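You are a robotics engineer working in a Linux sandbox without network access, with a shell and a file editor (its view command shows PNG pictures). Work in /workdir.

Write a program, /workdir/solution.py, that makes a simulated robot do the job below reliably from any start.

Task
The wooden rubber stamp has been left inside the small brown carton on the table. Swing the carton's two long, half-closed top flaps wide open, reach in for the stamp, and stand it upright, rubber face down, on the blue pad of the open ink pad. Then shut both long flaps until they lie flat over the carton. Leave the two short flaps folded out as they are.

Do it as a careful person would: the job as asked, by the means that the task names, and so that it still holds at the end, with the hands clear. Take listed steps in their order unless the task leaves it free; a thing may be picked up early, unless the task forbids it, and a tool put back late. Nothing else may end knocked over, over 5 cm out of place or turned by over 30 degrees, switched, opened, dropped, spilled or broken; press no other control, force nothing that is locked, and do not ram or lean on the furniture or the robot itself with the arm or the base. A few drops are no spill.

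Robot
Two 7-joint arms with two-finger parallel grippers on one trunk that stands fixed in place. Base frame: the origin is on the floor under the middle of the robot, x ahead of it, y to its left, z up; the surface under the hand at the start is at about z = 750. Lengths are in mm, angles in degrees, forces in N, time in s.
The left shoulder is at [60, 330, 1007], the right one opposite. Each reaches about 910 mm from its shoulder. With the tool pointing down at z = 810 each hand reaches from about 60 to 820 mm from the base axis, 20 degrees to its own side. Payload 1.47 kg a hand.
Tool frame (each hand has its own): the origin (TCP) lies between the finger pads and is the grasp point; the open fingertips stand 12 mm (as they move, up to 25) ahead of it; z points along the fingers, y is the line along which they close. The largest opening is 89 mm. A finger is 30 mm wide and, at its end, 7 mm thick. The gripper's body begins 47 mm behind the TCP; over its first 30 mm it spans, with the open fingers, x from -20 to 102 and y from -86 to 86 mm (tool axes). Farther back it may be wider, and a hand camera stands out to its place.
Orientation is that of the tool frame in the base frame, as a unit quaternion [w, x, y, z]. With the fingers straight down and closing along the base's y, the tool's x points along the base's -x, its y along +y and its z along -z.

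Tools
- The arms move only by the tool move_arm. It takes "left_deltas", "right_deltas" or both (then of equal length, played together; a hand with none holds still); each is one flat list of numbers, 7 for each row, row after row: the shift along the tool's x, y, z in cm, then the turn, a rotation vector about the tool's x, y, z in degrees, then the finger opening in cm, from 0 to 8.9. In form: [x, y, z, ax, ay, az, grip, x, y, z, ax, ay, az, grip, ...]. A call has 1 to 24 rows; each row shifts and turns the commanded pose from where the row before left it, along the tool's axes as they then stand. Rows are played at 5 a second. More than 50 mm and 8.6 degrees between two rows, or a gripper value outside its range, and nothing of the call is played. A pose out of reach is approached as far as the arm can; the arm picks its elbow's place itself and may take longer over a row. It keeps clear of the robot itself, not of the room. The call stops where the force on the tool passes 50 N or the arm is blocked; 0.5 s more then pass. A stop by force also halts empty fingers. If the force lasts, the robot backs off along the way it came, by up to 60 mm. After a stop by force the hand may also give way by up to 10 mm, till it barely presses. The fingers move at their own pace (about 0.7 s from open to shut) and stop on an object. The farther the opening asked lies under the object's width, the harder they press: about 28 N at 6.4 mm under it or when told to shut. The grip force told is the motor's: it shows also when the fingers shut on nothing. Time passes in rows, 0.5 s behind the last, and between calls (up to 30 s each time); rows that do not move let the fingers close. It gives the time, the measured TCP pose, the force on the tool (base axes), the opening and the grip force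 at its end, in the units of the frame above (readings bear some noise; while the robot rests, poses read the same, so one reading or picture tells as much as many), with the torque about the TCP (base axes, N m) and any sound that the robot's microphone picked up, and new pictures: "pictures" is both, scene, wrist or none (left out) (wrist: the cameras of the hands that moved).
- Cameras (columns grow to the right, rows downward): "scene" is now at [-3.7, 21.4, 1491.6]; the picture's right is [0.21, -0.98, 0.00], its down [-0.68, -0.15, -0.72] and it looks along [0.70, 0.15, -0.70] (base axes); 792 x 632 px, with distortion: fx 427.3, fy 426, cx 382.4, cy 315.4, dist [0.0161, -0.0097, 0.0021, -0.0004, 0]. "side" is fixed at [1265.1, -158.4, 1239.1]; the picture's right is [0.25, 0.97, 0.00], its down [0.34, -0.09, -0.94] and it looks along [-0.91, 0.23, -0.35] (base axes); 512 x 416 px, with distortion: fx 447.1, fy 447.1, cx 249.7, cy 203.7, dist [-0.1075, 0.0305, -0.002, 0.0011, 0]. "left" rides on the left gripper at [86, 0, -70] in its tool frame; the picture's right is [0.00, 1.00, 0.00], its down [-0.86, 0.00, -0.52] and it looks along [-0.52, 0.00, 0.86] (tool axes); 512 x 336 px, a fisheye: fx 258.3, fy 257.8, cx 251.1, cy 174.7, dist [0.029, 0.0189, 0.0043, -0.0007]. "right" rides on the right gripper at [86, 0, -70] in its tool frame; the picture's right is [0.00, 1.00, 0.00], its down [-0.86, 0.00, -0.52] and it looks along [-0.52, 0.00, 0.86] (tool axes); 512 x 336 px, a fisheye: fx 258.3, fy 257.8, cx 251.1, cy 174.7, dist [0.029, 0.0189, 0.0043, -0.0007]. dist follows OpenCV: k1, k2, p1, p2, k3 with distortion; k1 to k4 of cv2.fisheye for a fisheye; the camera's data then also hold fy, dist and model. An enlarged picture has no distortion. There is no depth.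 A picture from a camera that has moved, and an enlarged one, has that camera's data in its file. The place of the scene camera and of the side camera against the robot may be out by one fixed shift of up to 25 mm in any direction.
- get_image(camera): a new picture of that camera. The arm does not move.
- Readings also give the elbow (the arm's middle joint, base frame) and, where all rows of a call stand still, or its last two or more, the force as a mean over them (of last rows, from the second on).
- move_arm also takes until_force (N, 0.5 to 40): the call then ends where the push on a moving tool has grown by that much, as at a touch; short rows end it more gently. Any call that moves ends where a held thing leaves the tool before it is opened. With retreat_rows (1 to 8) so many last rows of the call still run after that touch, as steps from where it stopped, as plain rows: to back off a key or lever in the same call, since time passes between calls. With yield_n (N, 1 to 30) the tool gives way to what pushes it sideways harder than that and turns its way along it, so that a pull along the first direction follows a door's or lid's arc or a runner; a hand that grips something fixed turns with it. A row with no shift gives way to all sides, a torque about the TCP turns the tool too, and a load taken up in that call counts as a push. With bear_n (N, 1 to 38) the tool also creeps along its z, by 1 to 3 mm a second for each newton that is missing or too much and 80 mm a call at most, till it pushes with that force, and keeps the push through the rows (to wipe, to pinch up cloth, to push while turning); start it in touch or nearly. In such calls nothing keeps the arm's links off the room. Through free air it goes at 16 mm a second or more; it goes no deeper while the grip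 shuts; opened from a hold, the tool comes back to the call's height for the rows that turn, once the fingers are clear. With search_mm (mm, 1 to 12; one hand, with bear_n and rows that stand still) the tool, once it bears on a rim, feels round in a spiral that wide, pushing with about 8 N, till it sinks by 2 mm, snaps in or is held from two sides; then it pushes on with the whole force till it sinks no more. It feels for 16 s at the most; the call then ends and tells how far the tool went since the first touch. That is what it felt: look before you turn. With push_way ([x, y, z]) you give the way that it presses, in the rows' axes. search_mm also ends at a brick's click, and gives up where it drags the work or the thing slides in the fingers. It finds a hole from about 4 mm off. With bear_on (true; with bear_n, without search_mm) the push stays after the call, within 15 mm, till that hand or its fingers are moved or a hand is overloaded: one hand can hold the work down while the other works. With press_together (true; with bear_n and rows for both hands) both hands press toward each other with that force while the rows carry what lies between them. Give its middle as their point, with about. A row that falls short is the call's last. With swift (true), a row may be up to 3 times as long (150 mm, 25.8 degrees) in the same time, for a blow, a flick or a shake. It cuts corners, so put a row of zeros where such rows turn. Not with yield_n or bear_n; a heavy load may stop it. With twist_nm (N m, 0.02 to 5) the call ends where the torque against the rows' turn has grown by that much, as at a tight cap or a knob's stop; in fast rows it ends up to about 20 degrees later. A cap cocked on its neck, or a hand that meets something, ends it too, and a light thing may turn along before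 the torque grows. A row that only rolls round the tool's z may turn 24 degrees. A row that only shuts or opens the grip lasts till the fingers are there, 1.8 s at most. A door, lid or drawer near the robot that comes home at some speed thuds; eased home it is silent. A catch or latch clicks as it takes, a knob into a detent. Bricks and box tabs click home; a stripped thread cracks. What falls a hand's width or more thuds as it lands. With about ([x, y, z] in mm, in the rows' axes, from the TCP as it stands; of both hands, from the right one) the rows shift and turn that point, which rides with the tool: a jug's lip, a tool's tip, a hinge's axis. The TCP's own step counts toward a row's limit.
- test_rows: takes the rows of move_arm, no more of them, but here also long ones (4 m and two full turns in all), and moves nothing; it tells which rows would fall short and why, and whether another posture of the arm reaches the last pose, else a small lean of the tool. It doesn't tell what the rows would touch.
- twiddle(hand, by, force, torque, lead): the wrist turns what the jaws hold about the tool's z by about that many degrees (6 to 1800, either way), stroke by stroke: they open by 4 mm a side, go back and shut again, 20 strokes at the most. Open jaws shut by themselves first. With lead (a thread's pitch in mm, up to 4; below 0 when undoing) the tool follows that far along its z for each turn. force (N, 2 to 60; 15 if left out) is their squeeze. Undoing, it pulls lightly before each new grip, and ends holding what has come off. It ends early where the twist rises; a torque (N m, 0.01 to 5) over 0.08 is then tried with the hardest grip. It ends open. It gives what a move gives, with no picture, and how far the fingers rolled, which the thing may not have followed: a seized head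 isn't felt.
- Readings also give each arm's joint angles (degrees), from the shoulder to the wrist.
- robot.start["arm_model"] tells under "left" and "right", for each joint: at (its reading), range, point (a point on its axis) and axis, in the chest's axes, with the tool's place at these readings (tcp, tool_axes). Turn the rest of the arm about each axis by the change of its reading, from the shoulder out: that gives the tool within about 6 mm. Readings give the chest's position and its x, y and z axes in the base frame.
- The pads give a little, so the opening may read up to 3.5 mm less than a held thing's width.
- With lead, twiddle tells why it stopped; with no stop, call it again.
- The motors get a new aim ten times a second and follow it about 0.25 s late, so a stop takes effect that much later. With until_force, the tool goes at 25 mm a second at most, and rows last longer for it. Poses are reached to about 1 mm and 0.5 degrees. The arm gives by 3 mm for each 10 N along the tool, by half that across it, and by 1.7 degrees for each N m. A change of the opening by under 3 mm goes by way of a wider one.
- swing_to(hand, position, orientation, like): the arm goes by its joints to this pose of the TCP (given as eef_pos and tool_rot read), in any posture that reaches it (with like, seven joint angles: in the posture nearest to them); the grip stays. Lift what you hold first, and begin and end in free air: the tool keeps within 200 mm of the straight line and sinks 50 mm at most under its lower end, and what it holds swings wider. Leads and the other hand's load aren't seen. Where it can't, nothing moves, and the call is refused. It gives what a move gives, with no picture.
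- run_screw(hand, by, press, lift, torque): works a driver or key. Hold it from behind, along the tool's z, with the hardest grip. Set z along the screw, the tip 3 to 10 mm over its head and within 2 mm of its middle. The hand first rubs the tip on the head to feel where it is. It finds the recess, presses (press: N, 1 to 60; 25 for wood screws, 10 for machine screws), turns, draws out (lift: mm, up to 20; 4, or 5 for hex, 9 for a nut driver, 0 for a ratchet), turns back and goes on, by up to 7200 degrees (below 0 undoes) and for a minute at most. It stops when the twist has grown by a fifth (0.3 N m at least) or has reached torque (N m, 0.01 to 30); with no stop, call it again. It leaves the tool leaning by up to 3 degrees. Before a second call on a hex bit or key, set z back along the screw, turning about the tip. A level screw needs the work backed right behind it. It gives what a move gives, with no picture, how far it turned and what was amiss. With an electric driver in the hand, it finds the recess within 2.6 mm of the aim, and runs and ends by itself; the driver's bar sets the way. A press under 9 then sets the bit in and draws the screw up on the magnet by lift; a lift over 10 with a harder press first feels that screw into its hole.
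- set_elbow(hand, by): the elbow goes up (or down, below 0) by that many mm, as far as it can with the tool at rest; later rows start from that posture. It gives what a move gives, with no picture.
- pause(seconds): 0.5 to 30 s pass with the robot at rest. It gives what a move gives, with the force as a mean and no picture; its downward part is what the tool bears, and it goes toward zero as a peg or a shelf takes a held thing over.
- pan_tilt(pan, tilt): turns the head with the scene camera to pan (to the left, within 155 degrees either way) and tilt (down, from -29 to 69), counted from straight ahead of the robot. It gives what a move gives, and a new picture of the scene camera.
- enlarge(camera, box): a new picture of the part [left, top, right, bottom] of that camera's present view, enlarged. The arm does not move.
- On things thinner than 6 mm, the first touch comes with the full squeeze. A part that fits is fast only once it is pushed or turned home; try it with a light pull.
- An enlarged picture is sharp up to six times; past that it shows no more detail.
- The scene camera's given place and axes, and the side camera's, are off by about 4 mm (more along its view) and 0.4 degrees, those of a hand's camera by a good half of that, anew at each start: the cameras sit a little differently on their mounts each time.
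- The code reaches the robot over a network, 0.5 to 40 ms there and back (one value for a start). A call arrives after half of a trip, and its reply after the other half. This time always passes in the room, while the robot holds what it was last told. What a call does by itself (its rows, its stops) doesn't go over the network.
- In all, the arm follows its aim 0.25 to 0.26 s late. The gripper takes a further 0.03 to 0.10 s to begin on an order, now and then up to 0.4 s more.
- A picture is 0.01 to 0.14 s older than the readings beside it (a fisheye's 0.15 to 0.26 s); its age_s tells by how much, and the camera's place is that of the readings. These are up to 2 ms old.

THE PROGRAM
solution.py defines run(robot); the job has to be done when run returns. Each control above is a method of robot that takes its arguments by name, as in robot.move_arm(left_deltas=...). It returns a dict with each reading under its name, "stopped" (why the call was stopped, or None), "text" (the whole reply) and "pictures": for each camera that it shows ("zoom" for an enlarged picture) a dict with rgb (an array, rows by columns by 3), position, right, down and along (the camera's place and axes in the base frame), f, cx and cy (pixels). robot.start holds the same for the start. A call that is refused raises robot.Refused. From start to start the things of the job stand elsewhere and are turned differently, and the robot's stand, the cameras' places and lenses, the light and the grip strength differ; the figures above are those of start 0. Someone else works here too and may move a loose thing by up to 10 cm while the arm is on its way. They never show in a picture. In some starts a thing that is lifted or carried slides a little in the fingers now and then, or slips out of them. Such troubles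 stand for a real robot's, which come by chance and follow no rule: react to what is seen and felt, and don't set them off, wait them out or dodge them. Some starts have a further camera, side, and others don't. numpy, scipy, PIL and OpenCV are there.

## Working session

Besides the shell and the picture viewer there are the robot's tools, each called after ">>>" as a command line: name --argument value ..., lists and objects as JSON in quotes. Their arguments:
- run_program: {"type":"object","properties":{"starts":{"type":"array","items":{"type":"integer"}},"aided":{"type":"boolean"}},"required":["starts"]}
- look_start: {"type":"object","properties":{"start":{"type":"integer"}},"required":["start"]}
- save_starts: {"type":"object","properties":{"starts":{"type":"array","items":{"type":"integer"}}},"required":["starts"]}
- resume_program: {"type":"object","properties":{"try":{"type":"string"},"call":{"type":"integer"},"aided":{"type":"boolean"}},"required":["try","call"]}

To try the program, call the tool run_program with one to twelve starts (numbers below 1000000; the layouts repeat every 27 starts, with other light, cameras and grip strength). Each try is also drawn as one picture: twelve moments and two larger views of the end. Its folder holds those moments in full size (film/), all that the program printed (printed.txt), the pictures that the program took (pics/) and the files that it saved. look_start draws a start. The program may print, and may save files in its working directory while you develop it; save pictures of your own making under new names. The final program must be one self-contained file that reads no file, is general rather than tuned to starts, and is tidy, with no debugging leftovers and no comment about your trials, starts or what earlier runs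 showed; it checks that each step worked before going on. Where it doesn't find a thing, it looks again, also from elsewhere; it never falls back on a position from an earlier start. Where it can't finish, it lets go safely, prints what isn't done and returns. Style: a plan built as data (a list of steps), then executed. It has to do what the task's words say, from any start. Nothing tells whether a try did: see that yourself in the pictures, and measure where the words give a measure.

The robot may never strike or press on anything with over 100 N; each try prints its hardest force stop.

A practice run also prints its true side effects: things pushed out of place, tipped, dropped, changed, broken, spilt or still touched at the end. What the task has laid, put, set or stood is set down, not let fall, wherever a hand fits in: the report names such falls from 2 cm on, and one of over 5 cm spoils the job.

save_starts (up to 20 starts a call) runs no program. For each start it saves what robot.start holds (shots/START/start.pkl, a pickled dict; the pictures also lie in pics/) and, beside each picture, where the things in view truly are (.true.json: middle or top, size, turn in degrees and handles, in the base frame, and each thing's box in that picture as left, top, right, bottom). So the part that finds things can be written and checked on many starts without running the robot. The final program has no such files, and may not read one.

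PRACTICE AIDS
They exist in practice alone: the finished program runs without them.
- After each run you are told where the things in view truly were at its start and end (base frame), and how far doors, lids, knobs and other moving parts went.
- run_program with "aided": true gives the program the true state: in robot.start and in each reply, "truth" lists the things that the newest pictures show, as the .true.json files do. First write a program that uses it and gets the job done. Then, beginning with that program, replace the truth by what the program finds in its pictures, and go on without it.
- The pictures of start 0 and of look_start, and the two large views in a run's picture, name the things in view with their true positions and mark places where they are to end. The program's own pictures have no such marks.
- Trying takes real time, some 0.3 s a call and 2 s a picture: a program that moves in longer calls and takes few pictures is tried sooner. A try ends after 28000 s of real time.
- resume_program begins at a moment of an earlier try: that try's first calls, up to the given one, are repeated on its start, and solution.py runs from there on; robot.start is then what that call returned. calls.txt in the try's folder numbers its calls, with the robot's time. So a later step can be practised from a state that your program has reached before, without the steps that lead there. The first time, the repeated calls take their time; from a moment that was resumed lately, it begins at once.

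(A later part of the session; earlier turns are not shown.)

>>> run_program --starts '[798343,557574,896292,354474,191885,59260,184632]'

```text
start 798343: the program ran to its end; ended at 210 s after 148 calls; force stops 0; side effects: none; picture: runs/036_start798343/film.png
truly, at the start (base frame, mm): small carton front flap middle [650.0, -149.0, 911.0], turned to 42.0 degrees (shut 0.0, open 170.0); small carton back flap middle [650.0, -31.0, 911.0], turned to 42.0 degrees (shut 0.0, open 170.0); rubber stamp middle [650.0, -90.0, 790.0], turned -90.0 degrees; ink pad top [602.0, 154.0, 764.0], turned 73.0 degrees; small carton left flap middle [485.0, -90.0, 880.0], turned to 170.0 degrees (shut 0.0, open 170.0); wire nippers middle [420.0, 235.0, 754.0], turned -94.0 degrees; blue nipper grip middle [453.0, 230.0, 754.0], turned to 22.0 degrees (shut 22.0, open 0.0); ink pad middle [567.0, 165.0, 758.0], turned 73.0 degrees; wire offcut middle [390.0, 322.0, 754.0], turned -70.0 degrees; small carton middle [650.0, -90.0, 815.0], turned 0.0 degrees; notebook middle [451.0, 450.0, 890.0], turned -86.0 degrees; notebook middle [453.0, 457.0, 903.0], turned -87.0 degrees; notebook middle [448.0, 455.0, 896.0], turned -86.0 degrees; notebook middle [451.0, 448.0, 883.0], turned -85.0 degrees; notebook middle [456.0, 461.0, 909.0], turned -86.0 degrees; notebook middle [452.0, 445.0, 877.0], turned -85.0 degrees
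truly, at the end (base frame, mm): small carton front flap middle [650.0, -136.0, 882.0], turned to -0.0 degrees (shut 0.0, open 170.0); small carton back flap middle [650.0, -44.0, 882.0], turned to -0.0 degrees (shut 0.0, open 170.0); rubber stamp middle [605.0, 161.0, 800.0], turned -118.0 degrees; ink pad top [602.0, 154.0, 764.0], turned 73.0 degrees; small carton left flap middle [485.0, -90.0, 880.0], turned to 170.0 degrees (shut 0.0, open 170.0); ink pad middle [568.0, 165.0, 758.0], turned 73.0 degrees; blue nipper grip middle [453.0, 230.0, 754.0], turned to 22.0 degrees (shut 22.0, open 0.0); wire nippers middle [420.0, 235.0, 754.0], turned -94.0 degrees; notebook middle [456.0, 461.0, 909.0], turned -86.0 degrees; top blue notebook cover middle [456.0, 463.0, 912.0], turned to -0.0 degrees (shut 0.0, open 178.0); notebook middle [453.0, 457.0, 903.0], turned -87.0 degrees; small carton middle [650.0, -90.0, 815.0], turned 0.0 degrees; notebook middle [451.0, 450.0, 890.0], turned -86.0 degrees; notebook middle [452.0, 445.0, 877.0], turned -85.0 degrees; notebook middle [451.0, 448.0, 883.0], turned -85.0 degrees; notebook middle [448.0, 455.0, 896.0], turned -86.0 degrees
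truly, parts that move: small carton front flap turns from 0 (shut) to 170 (open) degrees: 42 at the start, -0 to 165.5 on the way, -0 at the end; small carton back flap turns from 0 (shut) to 170 (open) degrees: 42 at the start, -0 to 166 on the way, -0 at the end; small carton left flap turns from 0 (shut) to 170 (open) degrees: 170 at the start, 170 to 170 on the way, 170 at the end; blue nipper grip turns from 22 (shut) to 0 (open) degrees: 22 at the start, 22 to 22 on the way, 22 at the end; top blue notebook cover turns from 0 (shut) to 178 (open) degrees: -0 at the start, -0 to -0 on the way, -0 at the end; small carton right flap turns from 0 (shut) to 170 (open) degrees: 170 at the start, 170 to 170 on the way, 170 at the end; red nipper grip turns from 22 (shut) to 0 (open) degrees: 22 at the start, 22 to 22 on the way, 22 at the end; top pink notebook cover turns from 0 (shut) to 178 (open) degrees: -0 at the start, -0 to -0 on the way, -0 at the end
Done.

start 557574: the program ran to its end; ended at 263 s after 186 calls; force stops 0; side effects: none; picture: runs/036_start557574/film.png
truly, at the start (base frame, mm): small carton front flap middle [600.0, -199.0, 911.0], turned to 42.0 degrees (shut 0.0, open 170.0); small carton back flap middle [600.0, -81.0, 911.0], turned to 42.0 degrees (shut 0.0, open 170.0); rubber stamp middle [600.0, -140.0, 790.0], turned -90.0 degrees; ink pad top [484.0, 165.0, 764.0], turned -99.0 degrees; small carton left flap middle [435.0, -140.0, 880.0], turned to 170.0 degrees (shut 0.0, open 170.0); small carton middle [600.0, -140.0, 815.0], turned 0.0 degrees; ink pad middle [520.0, 159.0, 758.0], turned -99.0 degrees; blue nipper grip middle [404.0, 180.0, 754.0], turned to 22.0 degrees (shut 22.0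, open 0.0); wire nippers middle [370.0, 185.0, 754.0], turned -94.0 degrees; top blue notebook cover middle [406.0, 413.0, 912.0], turned to -0.0 degrees (shut 0.0, open 178.0); notebook middle [406.0, 411.0, 909.0], turned -86.0 degrees; notebook middle [403.0, 407.0, 903.0], turned -87.0 degrees; notebook middle [401.0, 400.0, 890.0], turned -86.0 degrees; notebook middle [398.0, 405.0, 896.0], turned -86.0 degrees; notebook middle [401.0, 398.0, 883.0], turned -85.0 degrees; notebook middle [402.0, 395.0, 877.0], turned -85.0 degrees
truly, at the end (base frame, mm): small carton front flap middle [600.0, -185.0, 882.0], turned to -0.0 degrees (shut 0.0, open 170.0); small carton back flap middle [600.0, -93.0, 882.0], turned to -0.0 degrees (shut 0.0, open 170.0); rubber stamp middle [484.0, 164.0, 800.0], turned -100.0 degrees; ink pad top [484.0, 164.0, 764.0], turned -99.0 degrees; small carton left flap middle [435.0, -139.0, 880.0], turned to 170.0 degrees (shut 0.0, open 170.0); ink pad middle [520.0, 159.0, 758.0], turned -99.0 degrees; notebook middle [406.0, 411.0, 909.0], turned -86.0 degrees; top blue notebook cover middle [406.0, 413.0, 912.0], turned to -0.0 degrees (shut 0.0, open 178.0); notebook middle [403.0, 407.0, 903.0], turned -87.0 degrees; notebook middle [401.0, 400.0, 890.0], turned -86.0 degrees; notebook middle [398.0, 405.0, 896.0], turned -86.0 degrees; notebook middle [401.0, 398.0, 883.0], turned -85.0 degrees; notebook middle [402.0, 395.0, 877.0], turned -85.0 degrees; blue nipper grip middle [404.0, 180.0, 754.0], turned to 22.0 degrees (shut 22.0, open 0.0); notebook middle [403.0, 394.0, 870.0], turned -86.0 degrees; notebook middle [401.0, 390.0, 864.0], turned -86.0 degrees
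truly, parts that move: small carton front flap turns from 0 (shut) to 170 (open) degrees: 42 at the start, -0 to 165.6 on the way, -0 at the end; small carton back flap turns from 0 (shut) to 170 (open) degrees: 42 at the start, -0 to 165.1 on the way, -0 at the end; small carton left flap turns from 0 (shut) to 170 (open) degrees: 170 at the start, 170 to 170 on the way, 170 at the end; blue nipper grip turns from 22 (shut) to 0 (open) degrees: 22 at the start, 22 to 22 on the way, 22 at the end; top blue notebook cover turns from 0 (shut) to 178 (open) degrees: -0 at the start, -0 to -0 on the way, -0 at the end; small carton right flap turns from 0 (shut) to 170 (open) degrees: 170 at the start, 170 to 170 on the way, 170 at the end; red nipper grip turns from 22 (shut) to 0 (open) degrees: 22 at the start, 22 to 22 on the way, 22 at the end; top pink notebook cover turns from 0 (shut) to 178 (open) degrees: -0 at the start, -0 to -0 on the way, -0 at the end
Done.

start 896292: the program ran to its end; ended at 224 s after 150 calls; force stops 0; side effects: none; picture: runs/036_start896292/film.png
truly, at the start (base frame, mm): small carton front flap middle [650.0, -149.0, 911.0], turned to 42.0 degrees (shut 0.0, open 170.0); small carton back flap middle [650.0, -31.0, 911.0], turned to 42.0 degrees (shut 0.0, open 170.0); rubber stamp middle [650.0, -90.0, 790.0], turned -90.0 degrees; ink pad top [663.0, 356.0, 764.0], turned 11.0 degrees; small carton left flap middle [485.0, -90.0, 880.0], turned to 170.0 degrees (shut 0.0, open 170.0); wire nippers middle [420.0, 235.0, 754.0], turned -94.0 degrees; blue nipper grip middle [454.0, 230.0, 754.0], turned to 22.0 degrees (shut 22.0, open 0.0); notebook middle [451.0, 450.0, 890.0], turned -86.0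 degrees; notebook middle [453.0, 457.0, 903.0], turned -87.0 degrees; notebook middle [448.0, 455.0, 896.0], turned -86.0 degrees; notebook middle [456.0, 461.0, 909.0], turned -86.0 degrees; top blue notebook cover middle [456.0, 463.0, 912.0], turned to -0.0 degrees (shut 0.0, open 178.0); notebook middle [451.0, 448.0, 883.0], turned -85.0 degrees; notebook middle [452.0, 445.0, 877.0], turned -85.0 degrees; notebook middle [451.0, 440.0, 864.0], turned -86.0 degrees; notebook middle [453.0, 444.0, 870.0], turned -86.0 degrees
truly, at the end (base frame, mm): small carton front flap middle [650.0, -134.0, 882.0], turned to -0.0 degrees (shut 0.0, open 170.0); small carton back flap middle [650.0, -42.0, 882.0], turned to -0.0 degrees (shut 0.0, open 170.0); rubber stamp middle [661.0, 360.0, 800.0], turned -168.0 degrees; ink pad top [663.0, 356.0, 764.0], turned 11.0 degrees; top blue notebook cover middle [456.0, 463.0, 912.0], turned to -0.0 degrees (shut 0.0, open 178.0); notebook middle [456.0, 461.0, 909.0], turned -86.0 degrees; notebook middle [453.0, 457.0, 903.0], turned -87.0 degrees; notebook middle [448.0, 455.0, 896.0], turned -86.0 degrees; notebook middle [451.0, 450.0, 890.0], turned -86.0 degrees; notebook middle [451.0, 448.0, 883.0], turned -85.0 degrees; notebook middle [724.0, 573.0, 948.0], turned -93.0 degrees; top purple notebook cover middle [724.0, 575.0, 951.0], turned to -0.0 degrees (shut 0.0, open 178.0); notebook middle [452.0, 445.0, 877.0], turned -85.0 degrees; notebook middle [453.0, 444.0, 870.0], turned -86.0 degrees; notebook middle [725.0, 574.0, 935.0], turned -91.0 degrees; notebook middle [451.0, 440.0, 864.0], turned -86.0 degrees
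truly, parts that move: small carton front flap turns from 0 (shut) to 170 (open) degrees: 42 at the start, -0 to 166 on the way, -0 at the end; small carton back flap turns from 0 (shut) to 170 (open) degrees: 42 at the start, -0 to 165.8 on the way, -0 at the end; small carton left flap turns from 0 (shut) to 170 (open) degrees: 170 at the start, 170 to 170 on the way, 170 at the end; blue nipper grip turns from 22 (shut) to 0 (open) degrees: 22 at the start, 22 to 22 on the way, 22 at the end; top blue notebook cover turns from 0 (shut) to 178 (open) degrees: -0 at the start, -0 to -0 on the way, -0 at the end; small carton right flap turns from 0 (shut) to 170 (open) degrees: 170 at the start, 170 to 170 on the way, 170 at the end; red nipper grip turns from 22 (shut) to 0 (open) degrees: 22 at the start, 22 to 22 on the way, 22 at the end; top pink notebook cover turns from 0 (shut) to 178 (open) degrees: -0 at the start, -0 to -0 on the way, -0 at the end
Done.

start 354474: the program ran to its end; ended at 227 s after 154 calls; force stops 0; side effects: none; picture: runs/036_start354474/film.png
truly, at the start (base frame, mm): small carton front flap middle [600.0, -199.0, 911.0], turned to 42.0 degrees (shut 0.0, open 170.0); small carton back flap middle [600.0, -81.0, 911.0], turned to 42.0 degrees (shut 0.0, open 170.0); rubber stamp middle [600.0, -140.0, 790.0], turned -90.0 degrees; ink pad top [475.0, 106.0, 764.0], turned -122.0 degrees; small carton left flap middle [435.0, -140.0, 880.0], turned to 170.0 degrees (shut 0.0, open 170.0); ink pad middle [506.0, 87.0, 758.0], turned -122.0 degrees; blue nipper grip middle [404.0, 180.0, 754.0], turned to 22.0 degrees (shut 22.0, open 0.0); wire nippers middle [370.0, 185.0, 754.0], turned -94.0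 degrees; small carton middle [600.0, -140.0, 815.0], turned 0.0 degrees; notebook middle [406.0, 411.0, 909.0], turned -86.0 degrees; top blue notebook cover middle [406.0, 413.0, 912.0], turned to -0.0 degrees (shut 0.0, open 178.0); notebook middle [403.0, 407.0, 903.0], turned -87.0 degrees; notebook middle [401.0, 400.0, 890.0], turned -86.0 degrees; notebook middle [398.0, 405.0, 896.0], turned -86.0 degrees; notebook middle [401.0, 398.0, 883.0], turned -85.0 degrees; notebook middle [402.0, 395.0, 877.0], turned -85.0 degrees
truly, at the end (base frame, mm): small carton front flap middle [599.0, -184.0, 882.0], turned to -0.0 degrees (shut 0.0, open 170.0); small carton back flap middle [600.0, -92.0, 882.0], turned to -0.0 degrees (shut 0.0, open 170.0); rubber stamp middle [474.0, 104.0, 800.0], turned -117.0 degrees; ink pad top [475.0, 106.0, 764.0], turned -122.0 degrees; small carton left flap middle [435.0, -137.0, 880.0], turned to 170.0 degrees (shut 0.0, open 170.0); ink pad middle [506.0, 87.0, 758.0], turned -122.0 degrees; blue nipper grip middle [404.0, 180.0, 754.0], turned to 22.0 degrees (shut 22.0, open 0.0); wire nippers middle [370.0, 185.0, 754.0], turned -94.0 degrees; notebook middle [406.0, 411.0, 909.0], turned -86.0 degrees; notebook middle [403.0, 407.0, 903.0], turned -87.0 degrees; notebook middle [401.0, 400.0, 890.0], turned -86.0 degrees; top blue notebook cover middle [406.0, 413.0, 912.0], turned to -0.0 degrees (shut 0.0, open 178.0); small carton middle [599.0, -138.0, 815.0], turned 0.0 degrees; notebook middle [401.0, 398.0, 883.0], turned -85.0 degrees; notebook middle [402.0, 395.0, 877.0], turned -85.0 degrees; notebook middle [398.0, 405.0, 896.0], turned -86.0 degrees
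truly, parts that move: small carton front flap turns from 0 (shut) to 170 (open) degrees: 42 at the start, -0 to 166.1 on the way, -0 at the end; small carton back flap turns from 0 (shut) to 170 (open) degrees: 42 at the start, -0 to 167.4 on the way, -0 at the end; small carton left flap turns from 0 (shut) to 170 (open) degrees: 170 at the start, 170 to 170 on the way, 170 at the end; blue nipper grip turns from 22 (shut) to 0 (open) degrees: 22 at the start, 22 to 22 on the way, 22 at the end; top blue notebook cover turns from 0 (shut) to 178 (open) degrees: -0 at the start, -0 to -0 on the way, -0 at the end; small carton right flap turns from 0 (shut) to 170 (open) degrees: 170 at the start, 170 to 170 on the way, 170 at the end; red nipper grip turns from 22 (shut) to 0 (open) degrees: 22 at the start, 22 to 22 on the way, 22 at the end; top pink notebook cover turns from 0 (shut) to 178 (open) degrees: -0 at the start, -0 to -0 on the way, -0 at the end
Done.

start 191885: the program ran to its end; ended at 219 s after 151 calls; force stops 0; side effects: none; picture: runs/036_start191885/film.png
truly, at the start (base frame, mm): small carton front flap middle [650.0, -149.0, 911.0], turned to 42.0 degrees (shut 0.0, open 170.0); small carton back flap middle [650.0, -31.0, 911.0], turned to 42.0 degrees (shut 0.0, open 170.0); rubber stamp middle [650.0, -90.0, 790.0], turned -90.0 degrees; ink pad top [606.0, 274.0, 764.0], turned 164.0 degrees; small carton left flap middle [485.0, -90.0, 880.0], turned to 170.0 degrees (shut 0.0, open 170.0); wire nippers middle [420.0, 235.0, 754.0], turned -94.0 degrees; blue nipper grip middle [454.0, 230.0, 754.0], turned to 22.0 degrees (shut 22.0, open 0.0); notebook middle [453.0, 457.0, 903.0], turned -87.0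 degrees; top blue notebook cover middle [456.0, 463.0, 912.0], turned to -0.0 degrees (shut 0.0, open 178.0); notebook middle [456.0, 461.0, 909.0], turned -86.0 degrees; notebook middle [448.0, 455.0, 896.0], turned -86.0 degrees; notebook middle [451.0, 450.0, 890.0], turned -86.0 degrees; notebook middle [451.0, 448.0, 883.0], turned -85.0 degrees; notebook middle [452.0, 445.0, 877.0], turned -85.0 degrees; notebook middle [453.0, 444.0, 870.0], turned -86.0 degrees; notebook middle [451.0, 440.0, 864.0], turned -86.0 degrees
truly, at the end (base frame, mm): small carton front flap middle [650.0, -134.0, 882.0], turned to -0.0 degrees (shut 0.0, open 170.0); small carton back flap middle [650.0, -42.0, 882.0], turned to -0.0 degrees (shut 0.0, open 170.0); rubber stamp middle [604.0, 274.0, 800.0], turned -15.0 degrees; ink pad top [606.0, 274.0, 764.0], turned 164.0 degrees; top blue notebook cover middle [456.0, 463.0, 912.0], turned to -0.0 degrees (shut 0.0, open 178.0); notebook middle [456.0, 461.0, 909.0], turned -86.0 degrees; notebook middle [453.0, 457.0, 903.0], turned -87.0 degrees; notebook middle [451.0, 450.0, 890.0], turned -86.0 degrees; notebook middle [448.0, 455.0, 896.0], turned -86.0 degrees; notebook middle [451.0, 448.0, 883.0], turned -85.0 degrees; notebook middle [452.0, 445.0, 877.0], turned -85.0 degrees; notebook middle [453.0, 444.0, 870.0], turned -86.0 degrees; small carton left flap middle [485.0, -88.0, 880.0], turned to 170.0 degrees (shut 0.0, open 170.0); notebook middle [451.0, 440.0, 864.0], turned -86.0 degrees; notebook middle [453.0, 439.0, 857.0], turned -85.0 degrees; notebook middle [450.0, 434.0, 851.0], turned -85.0 degrees
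truly, parts that move: small carton front flap turns from 0 (shut) to 170 (open) degrees: 42 at the start, -0 to 165.9 on the way, -0 at the end; small carton back flap turns from 0 (shut) to 170 (open) degrees: 42 at the start, -0 to 166.6 on the way, -0 at the end; small carton left flap turns from 0 (shut) to 170 (open) degrees: 170 at the start, 170 to 170 on the way, 170 at the end; blue nipper grip turns from 22 (shut) to 0 (open) degrees: 22 at the start, 22 to 22 on the way, 22 at the end; top blue notebook cover turns from 0 (shut) to 178 (open) degrees: -0 at the start, -0 to -0 on the way, -0 at the end; small carton right flap turns from 0 (shut) to 170 (open) degrees: 170 at the start, 170 to 170 on the way, 170 at the end; red nipper grip turns from 22 (shut) to 0 (open) degrees: 22 at the start, 22 to 22 on the way, 22 at the end; top pink notebook cover turns from 0 (shut) to 178 (open) degrees: -0 at the start, -0 to -0 on the way, -0 at the end
Done.

start 59260: the program ran to its end; ended at 222 s after 150 calls; force stops 0; side effects: none; picture: runs/036_start59260/film.png
truly, at the start (base frame, mm): small carton front flap middle [600.0, -149.0, 911.0], turned to 42.0 degrees (shut 0.0, open 170.0); small carton back flap middle [600.0, -31.0, 911.0], turned to 42.0 degrees (shut 0.0, open 170.0); rubber stamp middle [600.0, -90.0, 790.0], turned -90.0 degrees; ink pad top [556.0, 187.0, 764.0], turned 178.0 degrees; small carton left flap middle [435.0, -90.0, 880.0], turned to 170.0 degrees (shut 0.0, open 170.0); wire nippers middle [370.0, 235.0, 754.0], turned -94.0 degrees; blue nipper grip middle [404.0, 230.0, 754.0], turned to 22.0 degrees (shut 22.0, open 0.0); top blue notebook cover middle [406.0, 463.0, 912.0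], turned to -0.0 degrees (shut 0.0, open 178.0); notebook middle [406.0, 461.0, 909.0], turned -86.0 degrees; notebook middle [403.0, 457.0, 903.0], turned -87.0 degrees; notebook middle [398.0, 455.0, 896.0], turned -86.0 degrees; notebook middle [401.0, 450.0, 890.0], turned -86.0 degrees; notebook middle [401.0, 448.0, 883.0], turned -85.0 degrees; notebook middle [402.0, 445.0, 877.0], turned -85.0 degrees; ink pad middle [555.0, 151.0, 758.0], turned 178.0 degrees; notebook middle [403.0, 444.0, 870.0], turned -86.0 degrees
truly, at the end (base frame, mm): small carton front flap middle [599.0, -135.0, 882.0], turned to -0.0 degrees (shut 0.0, open 170.0); small carton back flap middle [599.0, -43.0, 882.0], turned to -0.0 degrees (shut 0.0, open 170.0); rubber stamp middle [554.0, 187.0, 800.0], turned 179.0 degrees; ink pad top [557.0, 187.0, 764.0], turned 178.0 degrees; small carton left flap middle [435.0, -89.0, 880.0], turned to 170.0 degrees (shut 0.0, open 170.0); ink pad middle [555.0, 151.0, 758.0], turned 178.0 degrees; blue nipper grip middle [404.0, 230.0, 754.0], turned to 22.0 degrees (shut 22.0, open 0.0); notebook middle [406.0, 461.0, 909.0], turned -86.0 degrees; top blue notebook cover middle [406.0, 463.0, 912.0], turned to -0.0 degrees (shut 0.0, open 178.0); notebook middle [403.0, 457.0, 903.0], turned -87.0 degrees; notebook middle [401.0, 450.0, 890.0], turned -86.0 degrees; notebook middle [398.0, 455.0, 896.0], turned -86.0 degrees; notebook middle [401.0, 448.0, 883.0], turned -85.0 degrees; notebook middle [402.0, 445.0, 877.0], turned -85.0 degrees; wire nippers middle [370.0, 235.0, 754.0], turned -94.0 degrees; notebook middle [403.0, 444.0, 870.0], turned -86.0 degrees
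truly, parts that move: small carton front flap turns from 0 (shut) to 170 (open) degrees: 42 at the start, -0 to 166.4 on the way, -0 at the end; small carton back flap turns from 0 (shut) to 170 (open) degrees: 42 at the start, -0 to 166.5 on the way, -0 at the end; small carton left flap turns from 0 (shut) to 170 (open) degrees: 170 at the start, 170 to 170 on the way, 170 at the end; blue nipper grip turns from 22 (shut) to 0 (open) degrees: 22 at the start, 22 to 22 on the way, 22 at the end; top blue notebook cover turns from 0 (shut) to 178 (open) degrees: -0 at the start, -0 to -0 on the way, -0 at the end; small carton right flap turns from 0 (shut) to 170 (open) degrees: 170 at the start, 170 to 170 on the way, 170 at the end; red nipper grip turns from 22 (shut) to 0 (open) degrees: 22 at the start, 22 to 22 on the way, 22 at the end; top pink notebook cover turns from 0 (shut) to 178 (open) degrees: -0 at the start, -0 to -0 on the way, -0 at the end
Done.

start 184632: the program ran to its end; ended at 222 s after 151 calls; force stops 0; side effects: none; picture: runs/036_start184632/film.png
truly, at the start (base frame, mm): small carton front flap middle [650.0, -149.0, 911.0], turned to 42.0 degrees (shut 0.0, open 170.0); small carton back flap middle [650.0, -31.0, 911.0], turned to 42.0 degrees (shut 0.0, open 170.0); rubber stamp middle [650.0, -90.0, 790.0], turned -90.0 degrees; ink pad top [682.0, 198.0, 764.0], turned 1.0 degrees; small carton left flap middle [485.0, -90.0, 880.0], turned to 170.0 degrees (shut 0.0, open 170.0); top blue notebook cover middle [456.0, 463.0, 912.0], turned to -0.0 degrees (shut 0.0, open 178.0); notebook middle [456.0, 461.0, 909.0], turned -86.0 degrees; notebook middle [453.0, 457.0, 903.0], turned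 -87.0 degrees; wire nippers middle [420.0, 235.0, 754.0], turned -94.0 degrees; notebook middle [448.0, 455.0, 896.0], turned -86.0 degrees; notebook middle [451.0, 450.0, 890.0], turned -86.0 degrees; notebook middle [451.0, 448.0, 883.0], turned -85.0 degrees; blue nipper grip middle [454.0, 230.0, 754.0], turned to 22.0 degrees (shut 22.0, open 0.0)
truly, at the end (base frame, mm): small carton front flap middle [650.0, -137.0, 882.0], turned to -0.0 degrees (shut 0.0, open 170.0); small carton back flap middle [650.0, -45.0, 882.0], turned to -0.0 degrees (shut 0.0, open 170.0); rubber stamp middle [679.0, 195.0, 800.0], turned -176.0 degrees; ink pad top [682.0, 198.0, 764.0], turned 1.0 degrees; small carton left flap middle [485.0, -91.0, 880.0], turned to 170.0 degrees (shut 0.0, open 170.0); ink pad middle [681.0, 234.0, 758.0], turned 1.0 degrees; small carton middle [650.0, -91.0, 815.0], turned 0.0 degrees; blue nipper grip middle [454.0, 230.0, 754.0], turned to 22.0 degrees (shut 22.0, open 0.0); notebook middle [456.0, 461.0, 909.0], turned -86.0 degrees; top blue notebook cover middle [456.0, 463.0, 912.0], turned to -0.0 degrees (shut 0.0, open 178.0); notebook middle [453.0, 457.0, 903.0], turned -87.0 degrees; notebook middle [451.0, 450.0, 890.0], turned -86.0 degrees; notebook middle [451.0, 448.0, 883.0], turned -85.0 degrees; notebook middle [452.0, 445.0, 877.0], turned -85.0 degrees; notebook middle [448.0, 455.0, 896.0], turned -86.0 degrees; notebook middle [453.0, 444.0, 870.0], turned -86.0 degrees
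truly, parts that move: small carton front flap turns from 0 (shut) to 170 (open) degrees: 42 at the start, -0 to 166.5 on the way, -0 at the end; small carton back flap turns from 0 (shut) to 170 (open) degrees: 42 at the start, -0 to 165.7 on the way, -0 at the end; small carton left flap turns from 0 (shut) to 170 (open) degrees: 170 at the start, 170 to 170 on the way, 170 at the end; top blue notebook cover turns from 0 (shut) to 178 (open) degrees: -0 at the start, -0 to -0 on the way, -0 at the end; blue nipper grip turns from 22 (shut) to 0 (open) degrees: 22 at the start, 22 to 22 on the way, 22 at the end; small carton right flap turns from 0 (shut) to 170 (open) degrees: 170 at the start, 170 to 170 on the way, 170 at the end; red nipper grip turns from 22 (shut) to 0 (open) degrees: 22 at the start, 22 to 22 on the way, 22 at the end; top pink notebook cover turns from 0 (shut) to 178 (open) degrees: -0 at the start, -0 to -0 on the way, -0 at the end
Done.
```

```bash
cd /workdir && md5sum solution.py && wc -l solution.py && cat dev/final_starts.txt && ls runs | tail -20
```

```text
1c9cb0186efe3705c42611d4b1b123de  solution.py
1858 solution.py
[(798343, 7), (557574, 24), (896292, 0), (354474, 18), (191885, 23), (59260, 22), (184632, 6), (212579, 8), (536851, 10), (246658, 13), (735981, 15), (972660, 12), (394824, 3), (24608, 11), (272612, 20), (793045, 1), (131558, 14), (419771, 2), (17770, 4), (582281, 26), (523188, 9), (3421, 19), (117984, 21), (470311, 25), (982141, 16), (492134, 5), (662165, 17)]
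033_start540009
033_start742637
033_start770014
033_start837016
034_start300012
034_start837016
035_start12
035_start15
035_start16
035_start17
035_start36
035_start42
035_start6
036_start184632
036_start191885
036_start354474
036_start557574
036_start59260
036_start798343
036_start896292
```

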